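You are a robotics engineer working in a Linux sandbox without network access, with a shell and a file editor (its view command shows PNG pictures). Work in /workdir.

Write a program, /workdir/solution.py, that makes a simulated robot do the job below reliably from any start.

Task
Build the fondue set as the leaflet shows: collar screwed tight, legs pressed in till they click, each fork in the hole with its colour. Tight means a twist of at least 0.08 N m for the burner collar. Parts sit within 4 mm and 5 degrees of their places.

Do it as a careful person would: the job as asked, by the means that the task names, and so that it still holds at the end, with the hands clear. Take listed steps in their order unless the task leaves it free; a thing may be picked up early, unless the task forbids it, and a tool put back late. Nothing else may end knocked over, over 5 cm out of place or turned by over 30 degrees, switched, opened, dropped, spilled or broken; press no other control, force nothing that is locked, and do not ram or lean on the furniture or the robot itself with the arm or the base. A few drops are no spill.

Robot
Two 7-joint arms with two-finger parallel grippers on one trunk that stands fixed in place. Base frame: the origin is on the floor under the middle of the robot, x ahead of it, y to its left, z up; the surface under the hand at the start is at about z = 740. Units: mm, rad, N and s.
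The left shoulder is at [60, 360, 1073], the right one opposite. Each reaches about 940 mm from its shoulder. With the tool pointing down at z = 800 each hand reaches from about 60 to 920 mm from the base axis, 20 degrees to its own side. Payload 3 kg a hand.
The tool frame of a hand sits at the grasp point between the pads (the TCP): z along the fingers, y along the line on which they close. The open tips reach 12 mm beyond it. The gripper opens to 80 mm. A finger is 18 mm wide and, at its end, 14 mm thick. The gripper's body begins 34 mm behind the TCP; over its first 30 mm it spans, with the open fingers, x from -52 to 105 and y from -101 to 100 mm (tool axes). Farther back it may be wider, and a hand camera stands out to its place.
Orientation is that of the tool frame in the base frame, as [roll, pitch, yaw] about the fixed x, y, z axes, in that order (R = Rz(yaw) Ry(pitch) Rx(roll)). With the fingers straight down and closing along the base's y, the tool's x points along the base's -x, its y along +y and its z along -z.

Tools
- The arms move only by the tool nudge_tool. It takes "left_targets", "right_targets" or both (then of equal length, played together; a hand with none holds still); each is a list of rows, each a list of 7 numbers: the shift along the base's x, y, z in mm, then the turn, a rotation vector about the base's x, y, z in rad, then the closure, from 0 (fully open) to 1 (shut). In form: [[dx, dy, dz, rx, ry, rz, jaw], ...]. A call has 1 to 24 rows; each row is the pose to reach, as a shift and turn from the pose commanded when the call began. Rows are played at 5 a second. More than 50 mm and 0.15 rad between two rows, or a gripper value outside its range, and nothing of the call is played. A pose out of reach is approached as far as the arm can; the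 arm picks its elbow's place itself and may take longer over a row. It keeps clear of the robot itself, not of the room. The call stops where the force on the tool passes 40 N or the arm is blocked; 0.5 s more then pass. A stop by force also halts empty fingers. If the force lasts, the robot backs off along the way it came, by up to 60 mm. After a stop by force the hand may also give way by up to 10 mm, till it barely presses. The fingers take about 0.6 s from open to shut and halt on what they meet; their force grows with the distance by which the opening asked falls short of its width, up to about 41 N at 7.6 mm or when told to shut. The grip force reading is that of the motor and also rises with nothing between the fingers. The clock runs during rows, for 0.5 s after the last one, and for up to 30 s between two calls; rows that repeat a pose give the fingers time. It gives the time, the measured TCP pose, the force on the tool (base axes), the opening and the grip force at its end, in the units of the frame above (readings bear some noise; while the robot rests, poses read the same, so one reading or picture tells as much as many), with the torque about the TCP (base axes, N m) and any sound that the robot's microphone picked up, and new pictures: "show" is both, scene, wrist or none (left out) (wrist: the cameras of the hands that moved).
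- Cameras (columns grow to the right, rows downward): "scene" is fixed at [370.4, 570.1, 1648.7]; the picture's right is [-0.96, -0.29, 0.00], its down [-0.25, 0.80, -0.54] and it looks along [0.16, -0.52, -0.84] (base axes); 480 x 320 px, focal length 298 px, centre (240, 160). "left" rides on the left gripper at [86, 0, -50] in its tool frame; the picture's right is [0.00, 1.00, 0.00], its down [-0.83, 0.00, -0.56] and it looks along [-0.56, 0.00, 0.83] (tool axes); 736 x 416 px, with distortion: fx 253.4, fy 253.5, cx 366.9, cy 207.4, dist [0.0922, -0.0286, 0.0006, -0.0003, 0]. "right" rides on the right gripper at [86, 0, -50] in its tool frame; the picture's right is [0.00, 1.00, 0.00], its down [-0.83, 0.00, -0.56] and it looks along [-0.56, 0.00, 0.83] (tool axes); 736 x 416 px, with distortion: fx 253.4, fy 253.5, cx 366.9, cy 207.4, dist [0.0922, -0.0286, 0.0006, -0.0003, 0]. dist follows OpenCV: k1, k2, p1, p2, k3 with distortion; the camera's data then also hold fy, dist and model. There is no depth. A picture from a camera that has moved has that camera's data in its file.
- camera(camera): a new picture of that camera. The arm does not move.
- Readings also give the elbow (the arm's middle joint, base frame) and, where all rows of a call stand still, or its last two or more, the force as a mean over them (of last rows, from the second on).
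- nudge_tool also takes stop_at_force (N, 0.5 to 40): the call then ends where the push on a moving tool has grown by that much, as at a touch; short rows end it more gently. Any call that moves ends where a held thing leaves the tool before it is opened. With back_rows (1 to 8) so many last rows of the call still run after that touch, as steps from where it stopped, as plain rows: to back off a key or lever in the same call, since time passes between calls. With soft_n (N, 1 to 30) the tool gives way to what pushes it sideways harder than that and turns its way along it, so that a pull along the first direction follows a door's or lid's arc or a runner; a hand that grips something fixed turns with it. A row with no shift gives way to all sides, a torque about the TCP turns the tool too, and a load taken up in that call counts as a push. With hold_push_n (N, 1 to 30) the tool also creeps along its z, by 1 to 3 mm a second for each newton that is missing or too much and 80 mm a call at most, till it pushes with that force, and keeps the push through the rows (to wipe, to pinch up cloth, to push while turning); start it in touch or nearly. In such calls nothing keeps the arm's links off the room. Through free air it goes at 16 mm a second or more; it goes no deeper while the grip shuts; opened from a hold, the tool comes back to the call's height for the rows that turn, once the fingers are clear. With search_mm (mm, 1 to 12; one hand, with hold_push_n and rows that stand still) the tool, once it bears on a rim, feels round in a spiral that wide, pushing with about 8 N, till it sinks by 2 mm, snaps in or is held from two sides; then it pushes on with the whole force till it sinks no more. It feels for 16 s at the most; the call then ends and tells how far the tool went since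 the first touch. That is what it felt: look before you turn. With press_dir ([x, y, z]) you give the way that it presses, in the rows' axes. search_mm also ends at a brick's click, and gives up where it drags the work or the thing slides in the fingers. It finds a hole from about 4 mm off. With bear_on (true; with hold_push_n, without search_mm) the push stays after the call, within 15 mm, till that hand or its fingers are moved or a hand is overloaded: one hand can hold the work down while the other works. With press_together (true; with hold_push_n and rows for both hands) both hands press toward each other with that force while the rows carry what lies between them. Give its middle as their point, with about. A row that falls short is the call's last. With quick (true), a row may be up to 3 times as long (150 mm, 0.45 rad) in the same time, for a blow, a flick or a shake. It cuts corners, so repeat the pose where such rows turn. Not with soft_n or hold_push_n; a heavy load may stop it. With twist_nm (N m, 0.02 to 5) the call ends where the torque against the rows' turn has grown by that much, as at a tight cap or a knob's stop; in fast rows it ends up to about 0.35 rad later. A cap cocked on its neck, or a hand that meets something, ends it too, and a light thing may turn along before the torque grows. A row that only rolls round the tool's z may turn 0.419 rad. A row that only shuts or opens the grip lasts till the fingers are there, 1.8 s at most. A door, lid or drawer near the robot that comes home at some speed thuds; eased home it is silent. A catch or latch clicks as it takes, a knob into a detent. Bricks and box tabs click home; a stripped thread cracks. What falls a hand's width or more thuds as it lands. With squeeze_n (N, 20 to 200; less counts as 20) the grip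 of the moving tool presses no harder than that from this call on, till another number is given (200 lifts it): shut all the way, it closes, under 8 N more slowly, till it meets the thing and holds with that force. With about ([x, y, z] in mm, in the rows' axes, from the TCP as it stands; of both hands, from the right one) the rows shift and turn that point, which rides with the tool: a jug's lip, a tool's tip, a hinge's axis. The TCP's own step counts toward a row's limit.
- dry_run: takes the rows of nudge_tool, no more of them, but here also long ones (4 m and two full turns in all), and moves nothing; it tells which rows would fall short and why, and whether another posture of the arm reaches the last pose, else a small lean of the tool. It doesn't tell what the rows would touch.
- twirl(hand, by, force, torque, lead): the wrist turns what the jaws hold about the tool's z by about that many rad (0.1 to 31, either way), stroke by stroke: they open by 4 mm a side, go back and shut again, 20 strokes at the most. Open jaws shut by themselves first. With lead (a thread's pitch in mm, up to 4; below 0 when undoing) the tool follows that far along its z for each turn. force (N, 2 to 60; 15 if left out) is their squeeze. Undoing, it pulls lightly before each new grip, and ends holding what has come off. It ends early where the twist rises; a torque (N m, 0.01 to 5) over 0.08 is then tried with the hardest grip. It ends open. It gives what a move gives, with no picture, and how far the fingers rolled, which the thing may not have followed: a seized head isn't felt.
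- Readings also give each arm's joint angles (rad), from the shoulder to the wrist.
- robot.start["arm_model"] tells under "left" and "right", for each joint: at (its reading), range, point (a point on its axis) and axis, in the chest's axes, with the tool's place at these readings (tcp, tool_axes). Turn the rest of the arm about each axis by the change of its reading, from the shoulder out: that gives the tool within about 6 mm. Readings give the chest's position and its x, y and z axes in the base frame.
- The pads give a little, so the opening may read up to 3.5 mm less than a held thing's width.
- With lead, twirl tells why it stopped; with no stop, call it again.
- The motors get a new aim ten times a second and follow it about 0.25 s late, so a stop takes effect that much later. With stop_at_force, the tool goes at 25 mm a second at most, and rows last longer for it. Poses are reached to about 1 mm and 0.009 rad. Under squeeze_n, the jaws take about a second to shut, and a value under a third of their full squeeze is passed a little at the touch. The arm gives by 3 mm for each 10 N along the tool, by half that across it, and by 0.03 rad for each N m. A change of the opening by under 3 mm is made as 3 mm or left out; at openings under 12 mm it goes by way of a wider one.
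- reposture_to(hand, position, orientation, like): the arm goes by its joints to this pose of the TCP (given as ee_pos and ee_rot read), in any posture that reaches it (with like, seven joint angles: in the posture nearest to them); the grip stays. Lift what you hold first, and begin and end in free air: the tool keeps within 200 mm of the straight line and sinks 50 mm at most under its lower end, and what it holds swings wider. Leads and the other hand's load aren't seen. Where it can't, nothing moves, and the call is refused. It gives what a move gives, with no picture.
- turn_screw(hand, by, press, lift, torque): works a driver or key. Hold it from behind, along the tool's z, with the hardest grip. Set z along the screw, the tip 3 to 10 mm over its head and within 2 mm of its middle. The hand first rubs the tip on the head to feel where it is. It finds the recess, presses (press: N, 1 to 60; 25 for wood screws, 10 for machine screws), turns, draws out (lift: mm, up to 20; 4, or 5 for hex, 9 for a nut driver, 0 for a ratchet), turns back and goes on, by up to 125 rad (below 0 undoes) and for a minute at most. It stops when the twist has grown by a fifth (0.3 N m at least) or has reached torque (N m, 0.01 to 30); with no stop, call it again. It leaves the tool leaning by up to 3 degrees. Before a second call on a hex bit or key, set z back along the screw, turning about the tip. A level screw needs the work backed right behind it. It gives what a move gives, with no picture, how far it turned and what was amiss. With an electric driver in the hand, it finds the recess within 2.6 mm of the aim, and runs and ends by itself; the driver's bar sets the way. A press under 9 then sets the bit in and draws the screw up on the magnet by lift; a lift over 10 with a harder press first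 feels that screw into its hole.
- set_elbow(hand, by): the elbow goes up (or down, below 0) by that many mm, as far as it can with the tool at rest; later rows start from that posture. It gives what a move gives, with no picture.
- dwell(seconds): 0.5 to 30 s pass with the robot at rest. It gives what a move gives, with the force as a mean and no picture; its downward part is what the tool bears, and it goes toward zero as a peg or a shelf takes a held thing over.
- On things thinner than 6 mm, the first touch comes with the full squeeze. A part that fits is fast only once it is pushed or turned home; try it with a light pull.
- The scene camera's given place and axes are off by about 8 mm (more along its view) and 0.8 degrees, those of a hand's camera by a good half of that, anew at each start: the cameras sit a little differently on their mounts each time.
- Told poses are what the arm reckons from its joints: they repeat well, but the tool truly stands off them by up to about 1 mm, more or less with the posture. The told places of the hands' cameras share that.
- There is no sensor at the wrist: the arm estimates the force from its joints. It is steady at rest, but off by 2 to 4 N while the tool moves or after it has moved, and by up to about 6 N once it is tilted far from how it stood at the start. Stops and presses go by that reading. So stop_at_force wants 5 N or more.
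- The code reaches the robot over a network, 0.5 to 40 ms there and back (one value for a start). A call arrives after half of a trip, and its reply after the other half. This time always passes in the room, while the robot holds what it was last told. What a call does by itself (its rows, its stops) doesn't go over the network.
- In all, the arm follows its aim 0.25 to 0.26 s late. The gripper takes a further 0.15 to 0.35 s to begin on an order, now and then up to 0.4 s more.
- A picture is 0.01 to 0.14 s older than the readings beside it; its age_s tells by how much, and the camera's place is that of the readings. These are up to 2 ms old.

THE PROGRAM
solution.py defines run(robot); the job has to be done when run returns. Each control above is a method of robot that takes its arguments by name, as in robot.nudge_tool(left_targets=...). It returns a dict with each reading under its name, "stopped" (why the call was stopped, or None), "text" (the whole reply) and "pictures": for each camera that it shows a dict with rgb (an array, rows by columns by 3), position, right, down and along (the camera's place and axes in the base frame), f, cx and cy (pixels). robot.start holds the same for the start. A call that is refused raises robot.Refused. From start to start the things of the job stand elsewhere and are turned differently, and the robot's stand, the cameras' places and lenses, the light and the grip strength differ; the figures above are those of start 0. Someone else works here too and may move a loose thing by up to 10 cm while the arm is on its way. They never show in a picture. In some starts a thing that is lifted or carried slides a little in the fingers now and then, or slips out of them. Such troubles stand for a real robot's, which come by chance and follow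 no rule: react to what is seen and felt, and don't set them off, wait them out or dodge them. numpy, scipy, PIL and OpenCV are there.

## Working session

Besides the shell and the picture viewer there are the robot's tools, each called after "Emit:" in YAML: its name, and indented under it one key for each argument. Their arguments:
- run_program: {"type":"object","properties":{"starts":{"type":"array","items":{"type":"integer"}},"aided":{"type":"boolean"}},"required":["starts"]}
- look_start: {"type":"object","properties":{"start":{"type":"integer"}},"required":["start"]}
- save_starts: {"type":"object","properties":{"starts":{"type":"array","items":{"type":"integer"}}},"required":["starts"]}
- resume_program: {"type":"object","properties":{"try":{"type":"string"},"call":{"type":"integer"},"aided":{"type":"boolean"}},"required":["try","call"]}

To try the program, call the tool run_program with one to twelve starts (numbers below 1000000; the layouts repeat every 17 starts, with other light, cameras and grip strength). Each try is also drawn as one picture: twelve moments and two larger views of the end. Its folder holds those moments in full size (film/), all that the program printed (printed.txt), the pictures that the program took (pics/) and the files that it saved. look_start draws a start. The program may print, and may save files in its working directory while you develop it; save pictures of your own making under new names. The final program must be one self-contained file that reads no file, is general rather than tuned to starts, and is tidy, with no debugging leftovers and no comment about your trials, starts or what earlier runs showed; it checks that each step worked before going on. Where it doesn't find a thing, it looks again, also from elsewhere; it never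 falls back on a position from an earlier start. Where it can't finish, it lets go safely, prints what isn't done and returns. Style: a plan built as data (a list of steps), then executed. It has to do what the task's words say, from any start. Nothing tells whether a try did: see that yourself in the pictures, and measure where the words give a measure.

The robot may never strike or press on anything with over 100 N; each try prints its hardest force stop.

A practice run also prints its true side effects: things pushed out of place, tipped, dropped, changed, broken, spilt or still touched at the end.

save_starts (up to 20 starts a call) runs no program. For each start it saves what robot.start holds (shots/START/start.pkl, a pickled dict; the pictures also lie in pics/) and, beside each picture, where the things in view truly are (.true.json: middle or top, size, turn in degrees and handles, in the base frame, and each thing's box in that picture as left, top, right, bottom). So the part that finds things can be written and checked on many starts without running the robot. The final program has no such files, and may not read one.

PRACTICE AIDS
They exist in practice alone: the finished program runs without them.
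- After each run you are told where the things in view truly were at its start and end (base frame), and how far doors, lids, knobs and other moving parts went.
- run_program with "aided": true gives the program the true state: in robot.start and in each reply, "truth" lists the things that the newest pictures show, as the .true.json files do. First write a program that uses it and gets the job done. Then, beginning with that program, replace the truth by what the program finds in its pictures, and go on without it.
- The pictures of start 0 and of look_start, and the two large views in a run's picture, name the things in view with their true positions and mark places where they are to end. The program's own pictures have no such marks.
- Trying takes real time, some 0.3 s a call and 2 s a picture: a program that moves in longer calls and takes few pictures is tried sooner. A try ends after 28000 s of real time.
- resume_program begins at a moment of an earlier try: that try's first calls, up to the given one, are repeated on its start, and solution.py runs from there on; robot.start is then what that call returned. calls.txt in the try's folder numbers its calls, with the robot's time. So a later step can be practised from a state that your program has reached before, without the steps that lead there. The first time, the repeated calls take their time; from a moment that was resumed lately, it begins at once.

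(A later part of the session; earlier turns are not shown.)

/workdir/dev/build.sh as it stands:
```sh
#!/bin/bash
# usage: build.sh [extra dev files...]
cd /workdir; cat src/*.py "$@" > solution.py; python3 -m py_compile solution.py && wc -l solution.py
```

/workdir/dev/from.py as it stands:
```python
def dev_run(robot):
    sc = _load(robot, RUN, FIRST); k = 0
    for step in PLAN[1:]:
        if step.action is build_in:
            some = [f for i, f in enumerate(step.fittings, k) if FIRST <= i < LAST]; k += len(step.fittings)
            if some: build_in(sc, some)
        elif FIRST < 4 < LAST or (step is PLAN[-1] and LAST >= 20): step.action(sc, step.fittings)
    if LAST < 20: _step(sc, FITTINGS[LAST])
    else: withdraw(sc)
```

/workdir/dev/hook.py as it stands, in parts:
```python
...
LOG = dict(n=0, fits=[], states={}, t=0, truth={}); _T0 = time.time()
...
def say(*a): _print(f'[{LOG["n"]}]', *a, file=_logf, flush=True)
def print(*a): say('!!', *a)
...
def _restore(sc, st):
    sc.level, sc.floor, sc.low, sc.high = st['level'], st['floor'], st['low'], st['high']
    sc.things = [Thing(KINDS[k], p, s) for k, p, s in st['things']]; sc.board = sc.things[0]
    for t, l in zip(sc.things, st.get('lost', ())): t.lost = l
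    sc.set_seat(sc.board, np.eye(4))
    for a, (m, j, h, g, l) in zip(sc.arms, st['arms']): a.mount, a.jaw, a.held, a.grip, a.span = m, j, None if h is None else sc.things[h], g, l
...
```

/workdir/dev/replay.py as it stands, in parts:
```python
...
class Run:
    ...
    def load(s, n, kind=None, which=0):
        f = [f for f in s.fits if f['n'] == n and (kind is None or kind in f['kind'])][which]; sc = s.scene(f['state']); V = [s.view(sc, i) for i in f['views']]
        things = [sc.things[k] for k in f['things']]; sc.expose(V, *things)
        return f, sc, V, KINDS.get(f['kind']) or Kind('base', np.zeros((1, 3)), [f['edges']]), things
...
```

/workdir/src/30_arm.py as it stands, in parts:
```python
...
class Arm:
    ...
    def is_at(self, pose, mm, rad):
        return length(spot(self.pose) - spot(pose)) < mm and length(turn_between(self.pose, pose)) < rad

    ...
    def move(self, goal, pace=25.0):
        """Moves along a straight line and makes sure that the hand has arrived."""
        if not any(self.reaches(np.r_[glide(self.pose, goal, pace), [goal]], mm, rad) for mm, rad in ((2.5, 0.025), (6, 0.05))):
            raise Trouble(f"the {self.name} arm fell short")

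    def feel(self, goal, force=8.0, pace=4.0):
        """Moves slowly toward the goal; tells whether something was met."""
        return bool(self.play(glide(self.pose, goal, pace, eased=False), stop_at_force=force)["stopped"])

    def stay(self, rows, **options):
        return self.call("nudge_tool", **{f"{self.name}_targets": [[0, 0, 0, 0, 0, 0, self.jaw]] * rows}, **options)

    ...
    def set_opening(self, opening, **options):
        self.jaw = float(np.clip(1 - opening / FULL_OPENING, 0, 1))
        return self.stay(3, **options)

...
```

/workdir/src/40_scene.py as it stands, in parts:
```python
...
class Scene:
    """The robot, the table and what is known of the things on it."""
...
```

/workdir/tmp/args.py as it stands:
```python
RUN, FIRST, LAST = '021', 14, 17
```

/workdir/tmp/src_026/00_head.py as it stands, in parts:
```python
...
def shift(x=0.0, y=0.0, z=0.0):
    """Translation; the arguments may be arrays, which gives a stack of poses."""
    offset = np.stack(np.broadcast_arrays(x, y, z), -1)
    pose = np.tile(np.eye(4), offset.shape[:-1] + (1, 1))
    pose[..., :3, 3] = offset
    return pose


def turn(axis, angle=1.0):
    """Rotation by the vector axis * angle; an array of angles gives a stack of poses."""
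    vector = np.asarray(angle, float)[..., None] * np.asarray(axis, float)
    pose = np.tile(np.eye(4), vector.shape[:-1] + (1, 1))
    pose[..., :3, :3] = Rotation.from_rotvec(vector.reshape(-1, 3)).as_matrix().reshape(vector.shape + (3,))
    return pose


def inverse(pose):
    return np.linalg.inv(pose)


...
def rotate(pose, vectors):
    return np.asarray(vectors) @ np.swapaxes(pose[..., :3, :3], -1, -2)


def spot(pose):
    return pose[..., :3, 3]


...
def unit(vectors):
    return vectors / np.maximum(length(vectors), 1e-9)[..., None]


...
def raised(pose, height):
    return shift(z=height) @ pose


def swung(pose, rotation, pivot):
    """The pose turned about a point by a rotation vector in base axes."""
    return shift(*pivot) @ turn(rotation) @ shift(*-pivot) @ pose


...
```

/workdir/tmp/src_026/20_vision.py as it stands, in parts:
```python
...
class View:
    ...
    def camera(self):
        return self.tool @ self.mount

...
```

View /workdir/runs/027_start43/film.png

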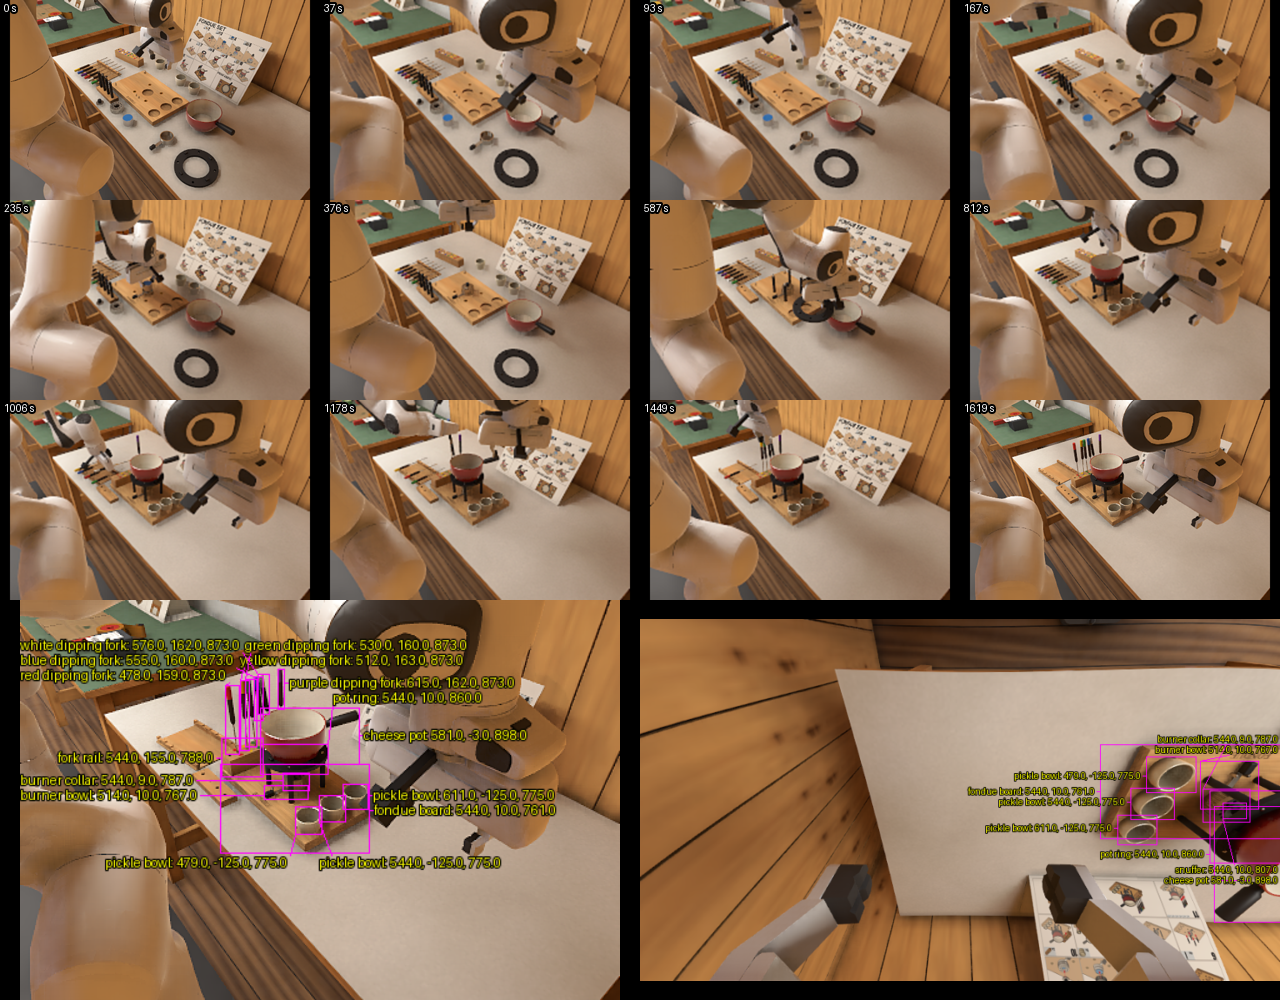

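```bash
cd /workdir; python3 - <<'EOF'
import pickle, glob, numpy as np
for r in sorted(glob.glob('runs/027_start*')):
    L = pickle.load(open(r+'/log.pkl','rb'))
    print(r, [(k[:3], v[-1][1]['tilt']) for k,v in L['truth'].items() if 'dipping' in k], [ (v[-1][1]['tilt']) for k,v in L['truth'].items() if 'pot' in k])
print(L['truth']['red dipping fork'][-1])
print(list(L['truth']))
EOF
sed -n '/=== 9 /,/=== 10 /p' runs/027_start40/log.txt | cut -c1-220
```

```text
runs/027_start38 [('red', 5), ('yel', 5), ('gre', 5), ('blu', 3), ('whi', 3), ('pur', 5)] [0, 0]
runs/027_start39 [('red', 4), ('yel', 5), ('gre', 5), ('blu', 3), ('whi', 5), ('pur', 5)] [0, 0]
runs/027_start40 [('red', 2), ('yel', 5), ('gre', 2), ('blu', 3), ('whi', 6), ('pur', 5)] [0, 0]
runs/027_start41 [('red', 3), ('yel', 2), ('gre', 3), ('blu', 5), ('whi', 5), ('pur', 5)] [0, 0]
runs/027_start42 [('red', 5), ('yel', 2), ('gre', 3), ('blu', 5), ('whi', 6), ('pur', 5)] [0, 0]
runs/027_start43 [('red', 2), ('yel', 7), ('gre', 2), ('blu', 3), ('whi', 6), ('pur', 6)] [0, 0]
(863, {'name': 'red dipping fork', 'centre': [478.0, 159.0, 873.0], 'size': [13.0, 13.0, 215.0], 'yaw': 107.0, 'tilt': 2, 'foot_top_z': [766.0, 981.0]})
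['fondue board', 'burner bowl', 'fuel cup', 'snuffer', 'pot ring', 'cheese pot', 'fork rail', 'red dipping fork', 'yellow dipping fork', 'green dipping fork', 'blue dipping fork', 'white dipping fork', 'purple dipping fork', 'pickle bowl']
[321] === 9 cheese pot t=637 real=887
[321]   pick right [ 809. -462.  779.] cost 0.9 grip [50. 50. 64.] z [ 0. -0. -1.] q [-0.17  0.68  0.    1.51 -0.    0.95 -1.51]
[325]     fit cheese pot x1 0.86 d [0.05 0.91 0.38] [ 0.  -0.1  0.5]
[325]     fit cheese pot x1 0.86 d [0.01 0.03 0.1 ] [ 0. -0.  0.]
[327]     fit cheese pot x1 0.76 d [ 0.19 -0.29  0.01] [ 0.   0.1 -0.2]
[327]     fit cheese pot x2 0.82 d [-0.12  0.1   0.08] [0.  0.  0.1]
[329]     fit cheese pot x1 0.58 d [-0.8  -1.22 -0.08] [-0.   0.1  1.2]
[329]     fit cheese pot x2 0.71 d [ 0.11  0.61 -0.03] [-0.  -0.  -0.3]
[330]   picked: op 3.8 F [ 0.3 -1.   2.1] M [-0.25 -0.48 -0.2 ]
[332]   insert
[348]     fit cheese pot x2 0.46 d [-0.28  0.16 -0.2 ] [-3.2 -0.4  0.4]
[348]     fit cheese pot x2 0.47 d [-0.87  0.46  0.09] [-3.2  0.8  0.2]
[348]   GRIP changed [-0.91  0.08  0.2 ] [-3.22 -0.38  0.39] op 3.4
[348]     fit board x1 0.69 d [-0.73 -0.04 -0.13] [-0.  -0.  -0.1]
[348]     fit base x2 0.45 d [0.48 0.59 0.18] [ 0.  0. -0.]
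[351]     fit cheese pot x2 0.48 d [-0.07  0.28 -0.03] [0.2 0.2 0.4]
[351]     fit cheese pot x2 0.48 d [-0.07  0.28 -0.03] [0.2 0.2 0.4]
[351]     fit board x1 0.68 d [0.   0.   0.03] [ 0.  0. -0.]
[351]     fit base x2 0.41 d [0.7  0.62 0.16] [ 0.   0.  -0.1]
[353]    r {'stop_at_force': 7} [725.1 -30.9 925.7] F [-0.9 -0.1 -1.3] op 3.4 | stopped in row 8 
[360]   inserted at [0.43 0.19 1.91] F [-1.6  0.9 -2.9]
[363]     fit board x1 0.62 d [0.2 0.  0. ] [-0. -0.  0.]
[363]     fit cheese pot x1 0.81 d [ 3.58 -0.39  1.14] [-0.1  0.3  0.8]
[367]     fit board x2 0.73 d [0.16 0.15 0.01] [-0.1  0.   0. ]
[367]     fit cheese pot x2 0.76 d [ 3.17 -1.18  1.21] [ 0.1  0.2 -0. ]
[372]     fit board x3 0.75 d [ 0.21 -0.12  0.01] [-0. -0.  0.]
[372]     fit cheese pot x3 0.76 d [ 3.19 -1.35  1.26] [ 0.1  0.1 -0.4]
[377]     fit board x3 0.75 d [ 0.23 -0.1  -0.01] [-0.  -0.  -0.1]
[377]     fit cheese pot x3 0.75 d [ 3.06 -1.29  1.31] [ 0.1  0.  -0.4]
[377] !! mishap: it does not sit right
[377]   pick right [705. -77. 900.] cost 0.7 grip [ 50. -50.  64.] z [ 0.  0. -1.] q [ 0.35  0.44 -0.    1.57  0.    1.13 -0.14]
[381]     fit cheese pot x1 0.77 d [-0.05 -0.   -0.05] [ 0.  -0.  -0.3]
[381]     fit cheese pot x1 0.77 d [ 0.02  0.01 -0.01] [ 0. -0. -0.]
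[383]     fit cheese pot x1 0.79 d [ 0.37  0.23 -0.06] [-0.   0.   0.2]
[383]     fit cheese pot x2 0.78 d [-0.16 -0.06  0.01] [ 0. -0. -0.]
[385]     fit cheese pot x1 0.64 d [-0.41 -0.87 -0.05] [-0.1 -0.  -1.4]
[385]     fit cheese pot x2 0.73 d [ 0.28  0.2  -0.05] [-0.   0.   0.4]
[386]   picked: op 3.8 F [-2.5  1.9  2. ] M [0.24 0.14 0.04]
[388]   insert
[398]     fit cheese pot x2 0.38 d [1.84 0.21 0.14] [ 3.3 -1.3  0.8]
[398]     fit cheese pot x2 0.30 d [ 2.36 -0.49  1.04] [-0.2  0.6  2.4]
[398]   GRIP changed [1.88 0.35 0.15] [ 3.31 -1.32  0.77] op 3.4
[398]     fit board x1 0.80 d [-0.06 -0.18  0.01] [0. 0. 0.]
[398]     fit base x2 0.47 d [ 0.74 -1.14 -0.01] [-0.  -0.   0.2]
[401]     fit cheese pot x2 0.40 d [ 0.26 -0.36 -0.08] [-0.2  1.  -0.6]
[401]     fit cheese pot x2 0.40 d [ 0.26 -0.36 -0.08] [-0.2  1.  -0.6]
[401]     fit board x1 0.80 d [ 0.14  0.11 -0.03] [-0.  0.  0.]
[401]     fit base x2 0.36 d [ 0.39 -1.02  0.02] [-0.   0.   0.1]
[403]    r {'stop_at_force': 7} [ 697.9 -125.6  925.6] F [-0.7  0.4 -2.9] op 3.4 | stopped in row 8 
[410]   inserted at [ 0.07 -0.75  1.2 ] F [-0.9  1.4 -3.4]
[413]     fit board x1 0.78 d [-0.47  0.23  0.02] [ 0.  0. -0.]
[413]     fit cheese pot x1 0.81 d [ 3.04 -2.29  1.25] [ 0.2  0.  -0.9]
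[417]     fit board x2 0.76 d [-0.08 -0.05 -0.05] [-0.  0. -0.]
[417]     fit cheese pot x2 0.78 d [ 2.96 -2.6   1.3 ] [ 0.2 -0.  -0.9]
[422]     fit board x3 0.76 d [ 0.39 -0.01 -0.05] [ 0. -0.  0.]
[422]     fit cheese pot x3 0.78 d [ 2.92 -2.56  1.35] [ 0.2 -0.1 -1. ]
[427]     fit board x3 0.75 d [ 0.13 -0.07 -0.07] [ 0. -0. -0.]
[427]     fit cheese pot x3 0.77 d [ 2.87 -2.44  1.31] [ 0.1 -0.  -1. ]
[427] !! mishap: it does not sit right
[427]   pick left [705. -78. 900.] cost 0.8 grip [50. 50. 64.] z [ 0. -0. -1.] q [ 0.53  0.88  0.    0.85 -0.    1.41 -0.56]
[439]     fit cheese pot x1 0.79 d [0.75 0.83 0.03] [-0.1  0.   1.7]
[439]     fit cheese pot x1 0.79 d [ 0.   -0.01 -0.01] [-0. -0.  0.]
[441]     fit cheese pot x1 0.75 d [-0.2  -0.09 -0.25] [ 0.  -0.1  0.1]
[441]     fit cheese pot x2 0.78 d [0.11 0.05 0.07] [-0.  0. -0.]
[443]     fit cheese pot x1 0.52 d [-0.06  1.36  0.11] [ 0.  -0.   1.3]
[443]     fit cheese pot x2 0.66 d [ 0.16 -0.61  0.18] [-0.2  0.1 -0.2]
[446]   picked: op 3.8 F [-5.1  0.3  0.5] M [-0.08  0.85 -0.16]
[449]   insert
[458]     fit cheese pot x2 0.35 d [-0.75  0.57 -0.35] [-2.1  1.5  0.9]
[458]     fit cheese pot x2 0.34 d [-1.73  0.26 -0.95] [-2.5  1.3  1.3]
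[458]   GRIP changed [-1.68  0.63  0.08] [-2.1   1.5   0.85] op 3.4
[458]     fit board x1 0.67 d [ 0.35  0.02 -0.28] [-0.  -0.   0.1]
[458]     fit base x2 0.43 d [ 1.13 -0.43  0.1 ] [ 0.  -0.   0.2]
[466]     fit cheese pot x3 0.40 d [-0.51  0.13 -0.31] [-1.1 -0.4  0.2]
[466]     fit cheese pot x3 0.41 d [-0.85 -0.01 -1.61] [-1.1 -0.4  0.2]
[466]     fit board x1 0.67 d [ 0.03  0.   -0.03] [-0. -0.  0.]
[466]     fit base x3 0.41 d [ 1.15 -0.36  0.28] [ 0.  -0.   0.4]
[475]     fit cheese pot x3 0.59 d [0.04 0.67 0.71] [ 0.7  0.4 -0.5]
[475]     fit cheese pot x3 0.59 d [-0.28  0.69  0.69] [ 0.7  0.4 -0.3]
[475]     fit board x1 0.66 d [-0.   -0.   -0.07] [-0.  -0.  -0.1]
[475]     fit base x3 0.36 d [ 1.06 -0.27  0.36] [0.  0.  0.3]
[477]    l {'stop_at_force': 7} [723.7 -28.1 925.4] F [ 0.3 -0.7 -3.1] op 3.4 | stopped in row 9 
[478]    r {} [ 524.8  -72.6 1042.8] F [ 0.2  1.7 -3.1] op 80.0 | right hand out of reach, approached as far as the arm can: row 2 (row 2: the arm would meet the other arm; short by 17.0 mm and 0.0 rad)
[479]    r {} [ 525.7  -72.9 1043.6] F [-0.6  1.  -3.7] op 80.0 | right hand out of reach, approached as far as the arm can: row 1 (row 1: the arm would meet the other arm; short by 8.0 mm and 0.0 rad)
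[480]    r {} [ 525.6  -72.9 1043.6] F [-0.7  1.  -3.8] op 80.0 | right hand out of reach, approached as far as the arm can: row 1 (row 1: the arm would meet the other arm; short by 9.0 mm and 0.0 rad)
[481]    r {} [ 525.6  -72.9 1043.6] F [-0.6  1.1 -3.6] op 80.0 | right hand out of reach, approached as far as the arm can: row 1 (row 1: the arm would meet the other arm; short by 9.0 mm and 0.0 rad)
[481] !! mishap: the right arm fell short
[482]   insert
[486]     fit cheese pot x2 0.35 d [-1.03  0.33 -0.29] [ 0.2 -0.1  0.7]
[486]     fit cheese pot x2 0.34 d [-1.13  0.14 -0.53] [-0.1 -0.1  1.2]
[486]     fit board x1 0.66 d [-0.21 -0.01 -0.02] [-0.  0. -0.]
[486]     fit base x2 0.44 d [ 1.04 -0.1   0.31] [0.  0.  0.2]
[496]     fit cheese pot x3 0.37 d [-0.48  0.26  0.58] [ 0.7 -0.  -0.5]
[496]     fit cheese pot x3 0.37 d [-1.02  0.48  0.23] [-0.2 -0.3  0.2]
[496]     fit board x1 0.66 d [ 0.12  0.01 -0.02] [-0.  -0.   0.1]
[496]     fit base x3 0.43 d [ 1.14 -0.17  0.38] [ 0.1 -0.   0.3]
[505]     fit cheese pot x3 0.61 d [-0.71  0.81 -0.79] [-1.2  0.7  0.1]
[505]     fit cheese pot x3 0.60 d [-0.73  0.74 -0.67] [-1.1  0.7  0.1]
[505]     fit board x1 0.66 d [-0.27 -0.02  0.06] [0. 0. 0.]
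[505]     fit base x3 0.36 d [ 1.04 -0.35  0.21] [ 0.  -0.   0.1]
[513]     fit cheese pot x3 0.61 d [-0.73  0.22 -0.2 ] [ 0.1 -0.1  0.4]
[513]     fit cheese pot x3 0.61 d [-0.77  0.18 -0.28] [ 0.1 -0.1  0.4]
[513]     fit board x1 0.64 d [ 0.26  0.01 -0.12] [-0. -0.  0.]
[513]     fit base x3 0.38 d [ 1.03 -0.35  0.15] [ 0.  -0.   0.2]
[515]    l {'stop_at_force': 7} [722.1 -27.6 925.3] F [-1.   0.5 -6.1] op 3.4 | stopped in row 9 
[520]   inserted at [0.97 0.19 1.75] F [-0.9  0.9 -4.2]
[523]     fit board x1 0.62 d [-0.34 -0.02  0.  ] [0. 0. 0.]
[523]     fit cheese pot x1 0.81 d [1.56 1.16 1.48] [0.  0.2 2. ]
[523] === 10 pickle bowl t=977 real=1476
```

```bash
cd /workdir; cat dev/resume.sh; grep '===' runs/027_start43/log.txt | tail -12; sed -n '/=== 14 /,/=== 16 /p' runs/027_start43/log.txt | cut -c1-200; python3 - <<'EOF'
import pickle, glob, numpy as np
for r in sorted(glob.glob('runs/02[347]_start*')):
    try: L = pickle.load(open(r+'/log.pkl','rb'))
    except Exception: continue
    T=L['truth']
    if 'cheese pot' not in T: continue
    p=T['cheese pot'][-1][1]; b=T['fondue board'][-1][1]
    if p['centre'][2]<890: continue
    # offset of the truth centre from the pot's axis, from the first close fit
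    f=[f for f in L['fits'] if f['kind']=='cheese pot' and f['m'] and f['m']>.7][0]
    t=min(T['cheese pot'], key=lambda e: abs(e[0]-f['n']))[1]
    off=np.hypot(*(np.array(t['centre'][:2])-f['best'][:2,3]))
    a=np.radians(p['yaw']-90)
    print(r, 'off %.1f'%off, (np.array(p['centre'][:2])-b['centre'][:2]-39.8*np.array([np.cos(a),np.sin(a)])).round(1), p['yaw']-b['yaw']-160)
EOF
```

```text
#!/bin/bash
# resume.sh RUN FIRST LAST [extra]
cd /workdir; echo "RUN, FIRST, LAST = '$1', $2, $3" > tmp/args.py; dev/build.sh dev/hook.py tmp/args.py dev/from.py $4
python3 -c "
import pickle,glob
print('resume at', pickle.load(open(sorted(glob.glob('runs/$1*'))[0]+'/log.pkl','rb'))['states'][$2][0])"
[276] === 8 pot ring t=555 real=775
[303] === 9 cheese pot t=602 real=843
[338] === 10 pickle bowl t=662 real=952
[358] === 11 pickle bowl t=696 real=995
[391] === 12 pickle bowl t=759 real=1072
[417] === 13 fork rail t=804 real=1146
[451] === 14 purple fork t=862 real=1246
[518] === 15 white fork t=980 real=1439
[589] === 16 blue fork t=1107 real=1663
[650] === 17 green fork t=1218 real=1850
[708] === 18 yellow fork t=1327 real=2022
[763] === 19 red fork t=1426 real=2181
[451] === 14 purple fork t=862 real=1246
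[451]   pick left [467. 369. 760.] cost 6.0 grip [ 10.   0. 200.] z [-0.88  0.    0.48] q [-0.01 -0.01 -0.    2.65  0.06  1.    0.06]
[457]     fit purple fork x1 0.74 d [1.52 0.58 0.04] [-0.   0.   0.2]
[457]     fit purple fork x1 0.74 d [0.02 0.01 0.02] [-0.  0.  0.]
[457]     fit red fork x1 0.66 d [ 0.07 -0.24  0.01] [-0.   0.   0.1]
[457]     fit yellow fork x1 0.68 d [1.04 0.11 0.08] [-0.  0. -0.]
[457]     fit blue fork x1 0.65 d [1.55 0.28 0.05] [-0.  0.  0.]
[457]     fit white fork x1 0.72 d [ 0.49 -0.37 -0.04] [ 0.  -0.   0.1]
[459]     fit purple fork x1 0.51 d [-0.16 -0.59  0.12] [-0.   0.  -0.4]
[459]     fit purple fork x2 0.66 d [-0.    0.42  0.07] [-0.   0.   0.3]
[461]     fit purple fork x1 0.46 d [-0.04  0.53  0.12] [-0.   0.   0.3]
[461]     fit purple fork x2 0.48 d [-0.09 -0.29  0.08] [-0.   0.  -0.2]
[462]   picked: op 10.4 F [-1.   1.9  1.6] M [-0.21 -0.17  0.33]
[464]     fit red fork x1 0.59 d [-0.18  0.33 -0.05] [ 0.  -0.  -0.1]
[464]     fit yellow fork x1 0.73 d [0.06 0.51 0.18] [-0.   0.  -0.1]
[464]     fit green fork x1 0.65 d [ 0.1  -0.17 -0.03] [-0.  0. -0.]
[464]     fit blue fork x1 0.62 d [0.06 0.39 0.03] [-0.   0.  -0.1]
[464]     fit white fork x1 0.64 d [ 0.51  0.61 -0.04] [-0.   0.   0.2]
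[464]   set down at [625. 315. 747.]
[469]    l {'stop_at_force': 6} [625.3 407.4 758. ] F [-2.6  1.7  0.3] op 10.4 | stopped in row 6 
[471]   pick left [625. 315. 747.] cost 1.7 grip [ 10.   0. 200.] z [-0.96  0.   -0.28] q [-0.15  0.41  0.02  2.11  0.42  0.7  -2.04]
[475]     fit purple fork x1 0.75 d [-0.56 -0.19  0.01] [ 0.  -0.  -0.7]
[475]     fit purple fork x1 0.75 d [0.13 0.01 0.01] [ 0.  -0.   0.1]
[475]     fit yellow fork x1 0.71 d [ 0.01 -0.1   0.01] [-0.  -0.  -0.1]
[475]     fit blue fork x1 0.61 d [ 0.01 -0.06  0.05] [-0.  -0.  -0.2]
[477]     fit purple fork x1 0.61 d [0.96 1.06 0.07] [ 0.  -0.   0.5]
[477]     fit purple fork x2 0.65 d [-0.11 -0.64 -0.04] [-0.  0.  0.]
[479]     fit purple fork x1 0.57 d [0.18 1.39 0.01] [ 0. -0.  0.]
[479]     fit purple fork x2 0.59 d [-0.02 -0.27  0.06] [ 0. -0. -0.]
[480]   picked: op 10.7 F [-0.1  0.9  2. ] M [0.05 0.07 0.12]
[482]     fit red fork x1 0.65 d [ 0.13 -0.73  0.28] [ 0.  -0.1 -0.3]
[482]     fit yellow fork x1 0.62 d [ 0.02 -0.18  0.06] [-0. -0. -0.]
[482]     fit blue fork x1 0.69 d [ 0.03 -0.25  0.09] [-0.  -0.  -0.1]
[482]     fit white fork x1 0.58 d [-0.04 -0.53  0.42] [ 0.  -0.1 -0.2]
[482]   insert
[496]     fit purple fork x1 0.71 d [ 0.13 -0.01  0.46] [ 0.  -0.3 -0. ]
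[496]     fit board x1 -1.00 d [0. 0. 0.] [0. 0. 0.]
[496]     fit base x2 0.56 d [-0.59  0.54 -0.09] [-0.   0.   0.1]
[499]     fit purple fork x1 0.70 d [-0.93  0.01  0.32] [0.  0.2 0. ]
[499]     fit board x1 -1.00 d [0. 0. 0.] [0. 0. 0.]
[499]     fit base x2 0.54 d [-0.38  0.61 -0.08] [-0.   0.   0.1]
[502]    l {'stop_at_force': 7} [599.8 151.5 967.1] F [ 1.3 -0.5  1.1] op 10.7 | stopped in row 10 
[506]   inserted at [ 0.36 -0.65  0.33] F [-0.8 -1.8  0.4]
[518]     fit board x2 0.65 d [ 0.48  0.2  -0.34] [-0.   0.1  0.2]
[518]     fit purple fork x2 0.68 d [ 0.36 -0.27  0.44] [ 3.6 -0.2 -0. ]
[518] === 15 white fork t=980 real=1439
[518]   pick left [477. 301. 761.] cost 4.4 grip [ 10.   0. 150.] z [-0.96  0.   -0.28] q [-0.64 -0.11  0.81  2.94 -0.17  0.    0.46]
[523]     fit white fork x1 0.67 d [-1.51  0.23  0.06] [-0.   0.   0.1]
[523]     fit white fork x1 0.67 d [-0.07 -0.01  0.07] [-0.  0.  0.]
[523]     fit red fork x1 0.66 d [-0.2   0.46 -0.15] [ 0.  -0.   0.2]
[523]     fit yellow fork x1 0.77 d [-0.36 -0.22 -0.09] [-0.  -0.   0.1]
[523]     fit green fork x1 0.69 d [-0.41  0.14 -0.02] [-0.   0.   0.1]
[523]     fit blue fork x1 0.69 d [-0.19  0.07 -0.07] [ 0.  -0.   0.2]
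[525]     fit white fork x1 0.60 d [-0.49  0.1   0.23] [-0.   0.1  0. ]
[525]     fit white fork x2 0.63 d [ 0.12 -0.06  0.07] [-0.  0. -0.]
[527]     fit white fork x1 0.58 d [-0.37  0.02 -0.19] [ 0.  -0.  -0.1]
[527]     fit white fork x2 0.60 d [ 0.11  0.02 -0.03] [-0.   0.1  0. ]
[528]   picked: op 10.4 F [-0.3 -0.5  2.1] M [0.07 0.12 0.1 ]
[530]     fit red fork x1 0.75 d [-0.31  0.11  0.18] [-0.   0.1  0.1]
[530]     fit yellow fork x1 0.67 d [-0.24  0.24  0.11] [ 0.  -0.1  0.4]
[530]     fit green fork x1 0.67 d [ 0.   -0.11  0.04] [-0.  0. -0.]
[530]     fit blue fork x1 0.76 d [-0.18  0.22  0.12] [ 0.  -0.   0.3]
[530]   set down at [695. 210. 747.]
[545]    l {'stop_at_force': 6} [674.4 246.1 757.2] F [ 0.4 -0.1  1.6] op 10.4 | stopped in row 7 
[547]   pick left [695. 210. 747.] cost 1.6 grip [ 10.   0. 200.] z [-0.96  0.   -0.28] q [ 0.07  0.41  0.03  2.16  0.5   0.45 -1.38]
[550]     fit white fork x1 0.63 d [ 0.18 -1.26  0.01] [ 0.   0.  -0.5]
[550]     fit white fork x1 0.64 d [ 0.   -0.03 -0.01] [ 0.  0. -0.]
[550]     fit red fork x1 -1.00 d [0. 0. 0.] [0. 0. 0.]
[550]     fit yellow fork x1 -1.00 d [0. 0. 0.] [0. 0. 0.]
[550]     fit green fork x1 0.68 d [-0.04  0.37 -0.05] [-0.   0.   0.1]
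[550]     fit blue fork x1 -1.00 d [0. 0. 0.] [0. 0. 0.]
[552]     fit white fork x1 0.54 d [ 1.49  1.53 -0.02] [0.  0.  1.4]
[552]     fit white fork x2 0.57 d [ 0.03 -0.38 -0.08] [ 0.   0.  -0.1]
[554]     fit white fork x1 0.45 d [-0.15  0.74  0.06] [0.  0.  0.1]
[554]     fit white fork x2 0.49 d [-0.02 -0.    0.03] [ 0.  0. -0.]
[555]   picked: op 10.7 F [0.8 0.7 2.7] M [-0.09 -0.02  0.23]
[557]     fit red fork x1 -1.00 d [0. 0. 0.] [0. 0. 0.]
[557]     fit yellow fork x1 -1.00 d [0. 0. 0.] [0. 0. 0.]
[557]     fit green fork x1 0.60 d [ 0.01 -0.12  0.05] [ 0.  -0.1 -0.6]
[557]     fit blue fork x1 -1.00 d [0. 0. 0.] [0. 0. 0.]
[557]   insert
[570]     fit white fork x1 0.64 d [ 0.14 -0.01  0.48] [ 0.  -0.1 -0. ]
[570]     fit board x1 -1.00 d [0. 0. 0.] [0. 0. 0.]
[570]     fit base x2 0.56 d [-0.95  0.51 -0.05] [-0. -0.  0.]
[573]     fit white fork x1 0.57 d [-0.45 -0.02  0.23] [ 0.   0.1 -0. ]
[573]     fit board x1 -1.00 d [0. 0. 0.] [0. 0. 0.]
[573]     fit base x2 0.55 d [-0.99  0.5  -0.07] [-0. -0.  0.]
[576]    l {'stop_at_force': 7} [573.6 151.8 966.6] F [ 0.3 -0.9  1.2] op 10.7 | stopped in row 10 
[579]   inserted at [0.6 0.7 0.4] F [ 2.  -1.3 -1.2]
[589]     fit board x2 -1.00 d [0. 0. 0.] [0. 0. 0.]
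[589]     fit white fork x2 0.51 d [ 0.24 -1.05  0.39] [5.1 2.7 0. ]
[589] === 16 blue fork t=1107 real=1663
runs/023_start1 off 40.5 [-0.4  2.6] 0.0
runs/023_start11 off 39.4 [-0.6  1. ] 1.0
runs/023_start12 off 39.4 [0.8 2.3] 0.0
runs/023_start2 off 40.2 [-0.2  0.3] -1.0
runs/023_start4 off 39.9 [-0.3  2. ] 7.0
runs/023_start5 off 39.8 [1.1 0.9] 0.0
runs/023_start6 off 39.6 [3.  4.1] -24.0
runs/023_start7 off 39.1 [-0.2  1.3] 0.0
runs/023_start8 off 39.7 [ 0.4 -1. ] 1.0
runs/023_start9 off 39.3 [-1.4  2.6] 0.0
runs/024_start13 off 39.5 [ 1.9 -2.4] 0.0
runs/024_start15 off 40.8 [ 0.1 -0.7] 1.0
runs/024_start16 off 40.6 [-2.6  1. ] 1.0
runs/024_start27 off 39.4 [ 0.9 -1.4] 1.0
runs/027_start38 off 38.8 [ 2.6 -0.4] 0.0
runs/027_start39 off 39.9 [2.4 1.6] -1.0
runs/027_start40 off 39.2 [0.7 1. ] 1.0
runs/027_start41 off 40.2 [-0.4 -1.4] 2.0
runs/027_start42 off 40.1 [1.8 0.3] -1.0
runs/027_start43 off 39.6 [-0.4  0.6] 0.0
```

```bash
cd /workdir; cat dev/from.py; cat > dev/x_fork.py <<'EOF'
def dev_run(robot):
    import glob
    L = pickle.load(open('/workdir/runs/027_start43/log.pkl', 'rb'))
    robot.start = L['start']; LOG['n'] = 506
    sc = Scene(robot); _restore(sc, [f for f in L['fits'] if f['n'] <= 506][-1]['state']); sc.arms[0].readings.update(robot.dwell(seconds=0.5))
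    arm = sc.arms[0]; th = arm.held; th.pose = arm.pose @ inverse(arm.grip); grip = arm.grip; arm.held = None
    base = arm.pose; hole = np.array([609.0, 155.0, 765.5]); foot = spot(th.pose)
    def truth():
        t = [t for t in robot.camera(camera='left')['truth'] if 'purple' in t['name']][0]
        return np.array(t['centre'][:2]) - hole[:2], t['tilt'], t['yaw']
    say('base', truth(), 'foot', foot - hole, 'y', base[:3, 1], 'z', base[:3, 2])
    y = unit(base[:3, 1] * (1, 1, 0)); y = y * np.sign(y[1]); x = np.cross(y, Z)
    for name, d, s, a in [(n, d, s, a) for s, a in ((3, 0.02), (0, 0.04), (-3, 0.04)) for n, d in (('+y', y), ('+x', x), ('-y', -y), ('-x', -x), ('xy', unit(x + y)))]:
        arm.move(shift(*(s * d + 2 * Z)) @ base, 3)
        arm.feel(shift(*(s * d - 5 * Z)) @ base, 6, 2)
        arm.move(swung(arm.pose, a * np.cross(Z, d), foot + s * d), 3)
        held = truth()
        arm.set_opening(50); arm.stay(8)
        off, tilt, yaw = free = truth()
        say('RES', name, d[:2], s, a, 'held', held, 'free', free)
        top = np.r_[2.4 * unit(off) + (off - 2.4 * unit(off)) * 2.5, 0]
        arm.move(swung(shift(*top) @ base, np.radians(tilt) * np.cross(Z, unit(top)), spot(base) + top), 5)
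        arm.set_opening(0)
        arm.move(raised(arm.pose, 2), 3); arm.move(raised(base, 2), 3)
        say('    regripped', arm.opening, truth())
EOF
dev/build.sh dev/hook.py dev/x_fork.py
```

```text
def dev_run(robot):
    sc = _load(robot, RUN, FIRST); k = 0
    for step in PLAN[1:]:
        if step.action is build_in:
            some = [f for i, f in enumerate(step.fittings, k) if FIRST <= i < LAST]; k += len(step.fittings)
            if some: build_in(sc, some)
        elif FIRST < 4 < LAST or (step is PLAN[-1] and LAST >= 20): step.action(sc, step.fittings)
    if LAST < 20: _step(sc, FITTINGS[LAST])
    else: withdraw(sc)
2229 solution.py
```

Emit:
resume_program:
  try: "027_start43"
  call: 506
  aided: true

```text
start 43: the program ran to its end; ended at 1189 s after 182 calls; force stops 0; side effects: w fork purple is still touched; picture: runs/028_start43/film.png
truly, at the start (base frame, mm): fondue board middle [544.0, 10.0, 761.0], turned -90.0 degrees; burner bowl middle [407.0, -261.0, 753.0], turned -85.0 degrees; fuel cup middle [371.0, -86.0, 756.0], turned 135.0 degrees; snuffer middle [339.0, 105.0, 753.0], turned 112.0 degrees; pot ring middle [436.0, -418.0, 748.0], turned -10.0 degrees; cheese pot middle [613.0, -317.0, 778.0], turned -2.0 degrees; fork rail middle [665.0, 364.0, 762.0], turned 10.0 degrees; red dipping fork middle [472.0, 335.0, 760.0], turned -84.0 degrees; yellow dipping fork middle [460.0, 436.0, 760.0], turned -84.0 degrees; green dipping fork middle [480.0, 267.0, 760.0], turned -84.0 degrees; blue dipping fork middle [464.0, 402.0, 760.0], turned -84.0 degrees; white dipping fork middle [476.0, 301.0, 760.0], turned -84.0 degrees; purple dipping fork middle [468.0, 369.0, 760.0], turned -84.0 degrees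; pickle bowl middle [740.0, -8.0, 761.0], turned 6.0 degrees; pickle bowl middle [740.0, -103.0, 761.0], turned 3.0 degrees; pickle bowl middle [759.0, 185.0, 761.0], turned 43.0 degrees
truly, at the end (base frame, mm): fondue board middle [544.0, 10.0, 761.0], turned -90.0 degrees; burner bowl middle [514.0, 10.0, 767.0], turned -90.0 degrees; snuffer middle [544.0, 10.0, 807.0], turned 128.0 degrees; pot ring middle [544.0, 10.0, 860.0], turned 0.0 degrees; cheese pot middle [581.0, -3.0, 898.0], turned 70.0 degrees; fork rail middle [544.0, 154.0, 788.0], turned -90.0 degrees; red dipping fork middle [472.0, 335.0, 760.0], turned -84.0 degrees; yellow dipping fork middle [460.0, 437.0, 760.0], turned -84.0 degrees; green dipping fork middle [480.0, 268.0, 760.0], turned -84.0 degrees; blue dipping fork middle [464.0, 403.0, 760.0], turned -84.0 degrees; white dipping fork middle [476.0, 301.0, 760.0], turned -84.0 degrees; purple dipping fork middle [606.0, 153.0, 876.0], turned 127.0 degrees; pickle bowl middle [611.0, -125.0, 775.0], turned 141.0 degrees; pickle bowl middle [544.0, -125.0, 775.0], turned -12.0 degrees; pickle bowl middle [479.0, -125.0, 775.0], turned 133.0 degrees; burner collar middle [544.0, 9.0, 787.0], turned 0.0 degrees
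```

```bash
cd /workdir; grep -E 'base|RES|regripped|!!|Error' runs/028_start43/log.txt | sed 's/array//g; s/np.float64//g' | cut -c1-200
```

```text
[508] base (([ 0., -1.]), 1, 128.0) foot [0.1  0.09 1.69] y [ 0.27 -0.96 -0.  ] z [ 0.93  0.26 -0.28]
[515] RES +y [-0.27  0.96] 3 0.02 held (([-1.,  4.]), 1, 128.0) free (([-2.,  4.]), 2, 128.0)
[520]     regripped 10.4 (([ 0., -1.]), 1, 129.0)
[527] RES +x [0.96 0.27] 3 0.02 held (([5., 0.]), 2, 128.0) free (([5., 0.]), 3, 128.0)
[532]     regripped 10.7 (([ 1., -1.]), 0, 127.0)
[539] RES -y [ 0.27 -0.96] 3 0.02 held (([ 2., -5.]), 2, 128.0) free (([ 2., -5.]), 2, 128.0)
[544]     regripped 10.7 (([0., 0.]), 1, 129.0)
[551] RES -x [-0.96 -0.27] 3 0.02 held (([-3., -2.]), 2, 129.0) free (([-3., -2.]), 2, 129.0)
[556]     regripped 10.7 (([-2., -2.]), 0, 129.0)
[563] RES xy [0.49 0.87] 3 0.02 held (([1., 2.]), 1, 129.0) free (([5., 5.]), 4, 129.0)
[568]     regripped 10.7 (([0., 0.]), 1, 129.0)
[575] RES +y [-0.27  0.96] 0 0.04 held (([-1.,  3.]), 2, 129.0) free (([-2.,  5.]), 3, 129.0)
[580]     regripped 10.7 (([0., 0.]), 0, 130.0)
[587] RES +x [0.96 0.27] 0 0.04 held (([4., 1.]), 3, 129.0) free (([6., 1.]), 4, 129.0)
[592]     regripped 10.4 (([2., 0.]), 0, 129.0)
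[599] RES -y [ 0.27 -0.96] 0 0.04 held (([ 2., -4.]), 3, 129.0) free (([ 3., -7.]), 5, 129.0)
[604]     regripped 10.7 (([ 0., -1.]), 1, 128.0)
[611] RES -x [-0.96 -0.27] 0 0.04 held (([-4., -2.]), 2, 128.0) free (([-5., -2.]), 2, 128.0)
[616]     regripped 10.7 (([1., 0.]), 1, 128.0)
[623] RES xy [0.49 0.87] 0 0.04 held (([3., 3.]), 2, 128.0) free (([6., 5.]), 4, 128.0)
[628]     regripped 10.7 (([-1., -1.]), 0, 129.0)
[635] RES +y [-0.27  0.96] -3 0.04 held (([-1.,  1.]), 1, 128.0) free (([-5.,  6.]), 5, 128.0)
[640]     regripped 10.4 (([1., 0.]), 1, 128.0)
[647] RES +x [0.96 0.27] -3 0.04 held (([3., 0.]), 3, 128.0) free (([6., 2.]), 5, 128.0)
[652]     regripped 10.4 (([ 2., -1.]), 0, 128.0)
[659] RES -y [ 0.27 -0.96] -3 0.04 held (([ 2., -2.]), 2, 128.0) free (([ 3., -7.]), 5, 128.0)
[664]     regripped 10.7 (([-1.,  0.]), 1, 126.0)
[671] RES -x [-0.96 -0.27] -3 0.04 held (([-2., -2.]), 2, 127.0) free (([-6., -7.]), 6, 126.0)
[676]     regripped 10.7 (([ 0., -1.]), 1, 126.0)
[683] RES xy [0.49 0.87] -3 0.04 held (([1., 1.]), 2, 126.0) free (([8., 6.]), 6, 126.0)
[688]     regripped 10.7 (([-3., -2.]), 1, 127.0)
```

```bash
cd /workdir; python3 - <<'EOF'
s=open('dev/x_fork.py').read()
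a=s.index('    for name, d, s, a in'); b=s.index("        held = truth()")
s=s[:a]+'''    rng = np.random.default_rng(1)
    for name, d, s, a, e in [(n, d, s, a, np.r_[e, 0]) for e in rng.uniform(-1.7, 1.7, (7, 2)) for n, d, s, a in (('y', y, 4, .015), ('Y', Y, 4, .015), ('Y5', Y, 5, .005), ('x', x, 4, .015), ('-x', -x, 4, .015))]:
        arm.move(shift(*(e + s * d + 2 * Z)) @ base, 3)
        arm.feel(shift(*(e + s * d - 5 * Z)) @ base, 6, 2)
        arm.move(swung(arm.pose, a * np.cross(Z, d), foot + e + s * d), 3)
'''+s[b:]
s=s.replace("held = truth()","held = e[:2]").replace("        say('    regripped', arm.opening, truth())\n","")
open('dev/x_fork.py','w').write(s)
EOF
dev/build.sh dev/hook.py dev/x_fork.py
```

```text
2229 solution.py
```

Emit:
resume_program:
  try: "027_start43"
  call: 506
  aided: true

```text
start 43: the program ran to its end; ended at 1472 s after 352 calls; force stops 0; side effects: w fork purple is still touched; picture: runs/029_start43/film.png
truly, at the start (base frame, mm): fondue board middle [544.0, 10.0, 761.0], turned -90.0 degrees; burner bowl middle [407.0, -261.0, 753.0], turned -85.0 degrees; fuel cup middle [371.0, -86.0, 756.0], turned 135.0 degrees; snuffer middle [339.0, 105.0, 753.0], turned 112.0 degrees; pot ring middle [436.0, -418.0, 748.0], turned -10.0 degrees; cheese pot middle [613.0, -317.0, 778.0], turned -2.0 degrees; fork rail middle [665.0, 364.0, 762.0], turned 10.0 degrees; red dipping fork middle [472.0, 335.0, 760.0], turned -84.0 degrees; yellow dipping fork middle [460.0, 436.0, 760.0], turned -84.0 degrees; green dipping fork middle [480.0, 267.0, 760.0], turned -84.0 degrees; blue dipping fork middle [464.0, 402.0, 760.0], turned -84.0 degrees; white dipping fork middle [476.0, 301.0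, 760.0], turned -84.0 degrees; purple dipping fork middle [468.0, 369.0, 760.0], turned -84.0 degrees; pickle bowl middle [740.0, -8.0, 761.0], turned 6.0 degrees; pickle bowl middle [740.0, -103.0, 761.0], turned 3.0 degrees; pickle bowl middle [759.0, 185.0, 761.0], turned 43.0 degrees
truly, at the end (base frame, mm): fondue board middle [544.0, 10.0, 761.0], turned -90.0 degrees; burner bowl middle [514.0, 10.0, 767.0], turned -90.0 degrees; snuffer middle [544.0, 10.0, 807.0], turned 128.0 degrees; pot ring middle [544.0, 10.0, 860.0], turned 0.0 degrees; cheese pot middle [581.0, -3.0, 898.0], turned 70.0 degrees; fork rail middle [543.0, 155.0, 788.0], turned -90.0 degrees; red dipping fork middle [472.0, 335.0, 760.0], turned -84.0 degrees; yellow dipping fork middle [460.0, 437.0, 760.0], turned -84.0 degrees; green dipping fork middle [480.0, 268.0, 760.0], turned -84.0 degrees; blue dipping fork middle [464.0, 403.0, 760.0], turned -84.0 degrees; white dipping fork middle [476.0, 301.0, 760.0], turned -84.0 degrees; purple dipping fork middle [608.0, 154.0, 876.0], turned 128.0 degrees; pickle bowl middle [611.0, -125.0, 775.0], turned 141.0 degrees; pickle bowl middle [544.0, -125.0, 775.0], turned -12.0 degrees; pickle bowl middle [479.0, -125.0, 775.0], turned 133.0 degrees; burner collar middle [544.0, 10.0, 787.0], turned 0.0 degrees
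```

```bash
cd /workdir; grep -E 'base|RES|regripped|!!|Error' runs/029_start43/log.txt | sed 's/array//g; s/np.float64//g' | cut -d' ' -f3- | sort -s -k1,1 | cut -c1-200
```

```text
(([ 0., -1.]), 1, 128.0) foot [0.1  0.09 1.69] y [ 0.27 -0.96 -0.  ] z [ 0.93  0.26 -0.28]
-x [-0.96 -0.27] 4 0.015 held [0.04 1.53] free (([-4., -1.]), 2, 129.0)
-x [-0.96 -0.27] 4 0.015 held [-1.21  1.53] free (([-5., -1.]), 3, 128.0)
-x [-0.96 -0.27] 4 0.015 held [-0.64 -0.26] free (([-4., -5.]), 3, 129.0)
-x [-0.96 -0.27] 4 0.015 held [ 1.11 -0.31] free (([-3., -2.]), 1, 128.0)
-x [-0.96 -0.27] 4 0.015 held [ 0.17 -1.61] free (([-5., -5.]), 4, 128.0)
-x [-0.96 -0.27] 4 0.015 held [0.86 0.13] free (([-4., -2.]), 2, 128.0)
-x [-0.96 -0.27] 4 0.015 held [-0.58  0.98] free (([-4.,  0.]), 2, 129.0)
Y [0. 1.] 4 0.015 held [0.04 1.53] free (([6., 6.]), 5, 130.0)
Y [0. 1.] 4 0.015 held [-1.21  1.53] free (([-1.,  4.]), 2, 129.0)
Y [0. 1.] 4 0.015 held [-0.64 -0.26] free (([6., 4.]), 5, 128.0)
Y [0. 1.] 4 0.015 held [ 1.11 -0.31] free (([6., 6.]), 5, 129.0)
Y [0. 1.] 4 0.015 held [ 0.17 -1.61] free (([0., 3.]), 1, 128.0)
Y [0. 1.] 4 0.015 held [0.86 0.13] free (([5., 4.]), 3, 129.0)
Y [0. 1.] 4 0.015 held [-0.58  0.98] free (([0., 4.]), 2, 128.0)
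Y5 [0. 1.] 5 0.005 held [0.04 1.53] free (([6., 4.]), 5, 130.0)
Y5 [0. 1.] 5 0.005 held [-1.21  1.53] free (([6., 4.]), 5, 129.0)
Y5 [0. 1.] 5 0.005 held [-0.64 -0.26] free (([6., 4.]), 4, 128.0)
Y5 [0. 1.] 5 0.005 held [ 1.11 -0.31] free (([6., 5.]), 5, 129.0)
Y5 [0. 1.] 5 0.005 held [ 0.17 -1.61] free (([-6., -6.]), 6, 129.0)
Y5 [0. 1.] 5 0.005 held [0.86 0.13] free (([0., 3.]), 1, 129.0)
Y5 [0. 1.] 5 0.005 held [-0.58  0.98] free (([6., 5.]), 5, 129.0)
x [0.96 0.27] 4 0.015 held [0.04 1.53] free (([5., 3.]), 3, 129.0)
x [0.96 0.27] 4 0.015 held [-1.21  1.53] free (([6., 2.]), 3, 128.0)
x [0.96 0.27] 4 0.015 held [-0.64 -0.26] free (([4., 0.]), 2, 128.0)
x [0.96 0.27] 4 0.015 held [ 1.11 -0.31] free (([6., 0.]), 3, 128.0)
x [0.96 0.27] 4 0.015 held [ 0.17 -1.61] free (([ 5., -1.]), 2, 128.0)
x [0.96 0.27] 4 0.015 held [0.86 0.13] free (([6., 1.]), 3, 128.0)
x [0.96 0.27] 4 0.015 held [-0.58  0.98] free (([5., 2.]), 3, 128.0)
y [-0.27  0.96] 4 0.015 held [0.04 1.53] free (([-1.,  4.]), 2, 128.0)
y [-0.27  0.96] 4 0.015 held [-1.21  1.53] free (([-2.,  4.]), 2, 129.0)
y [-0.27  0.96] 4 0.015 held [-0.64 -0.26] free (([-2.,  3.]), 1, 129.0)
y [-0.27  0.96] 4 0.015 held [ 1.11 -0.31] free (([5., 4.]), 3, 129.0)
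y [-0.27  0.96] 4 0.015 held [ 0.17 -1.61] free (([-1.,  3.]), 1, 129.0)
y [-0.27  0.96] 4 0.015 held [0.86 0.13] free (([-1.,  4.]), 2, 128.0)
y [-0.27  0.96] 4 0.015 held [-0.58  0.98] free (([-2.,  3.]), 1, 128.0)
```

```bash
cd /workdir; python3 - <<'EOF'
s=open('dev/x_fork.py').read()
a=s.index('    for name, d, s, a, e in'); b=s.index("        arm.move(shift(*(e + s * d + 2 * Z))")
s=s[:a]+'''    base0 = base
    for psi, name, d, s, a, e in [(psi, n, d, s, a, np.r_[e, 0]) for psi in (-16, 14, 0) for e in rng.uniform(-1.7, 1.7, (4, 2)) for n, d, s, a in (('C45', unit(X + Y), 5.5, .02), ('C135', unit(Y - X), 5.5, .02), ('C225', unit(-Y - X), 5.5, .02), ('y', rotate(turn(Z, np.radians(psi)), y), 4, .02))]:
        base = swung(base0, np.radians(psi) * Z, foot); name += f'_{psi}'
        if not arm.is_at(raised(base, 2), 3, .05): arm.move(raised(base, 2), 10)
'''+s[b:]
open('dev/x_fork.py','w').write(s)
EOF
dev/build.sh dev/hook.py dev/x_fork.py
```

```text
2232 solution.py
```

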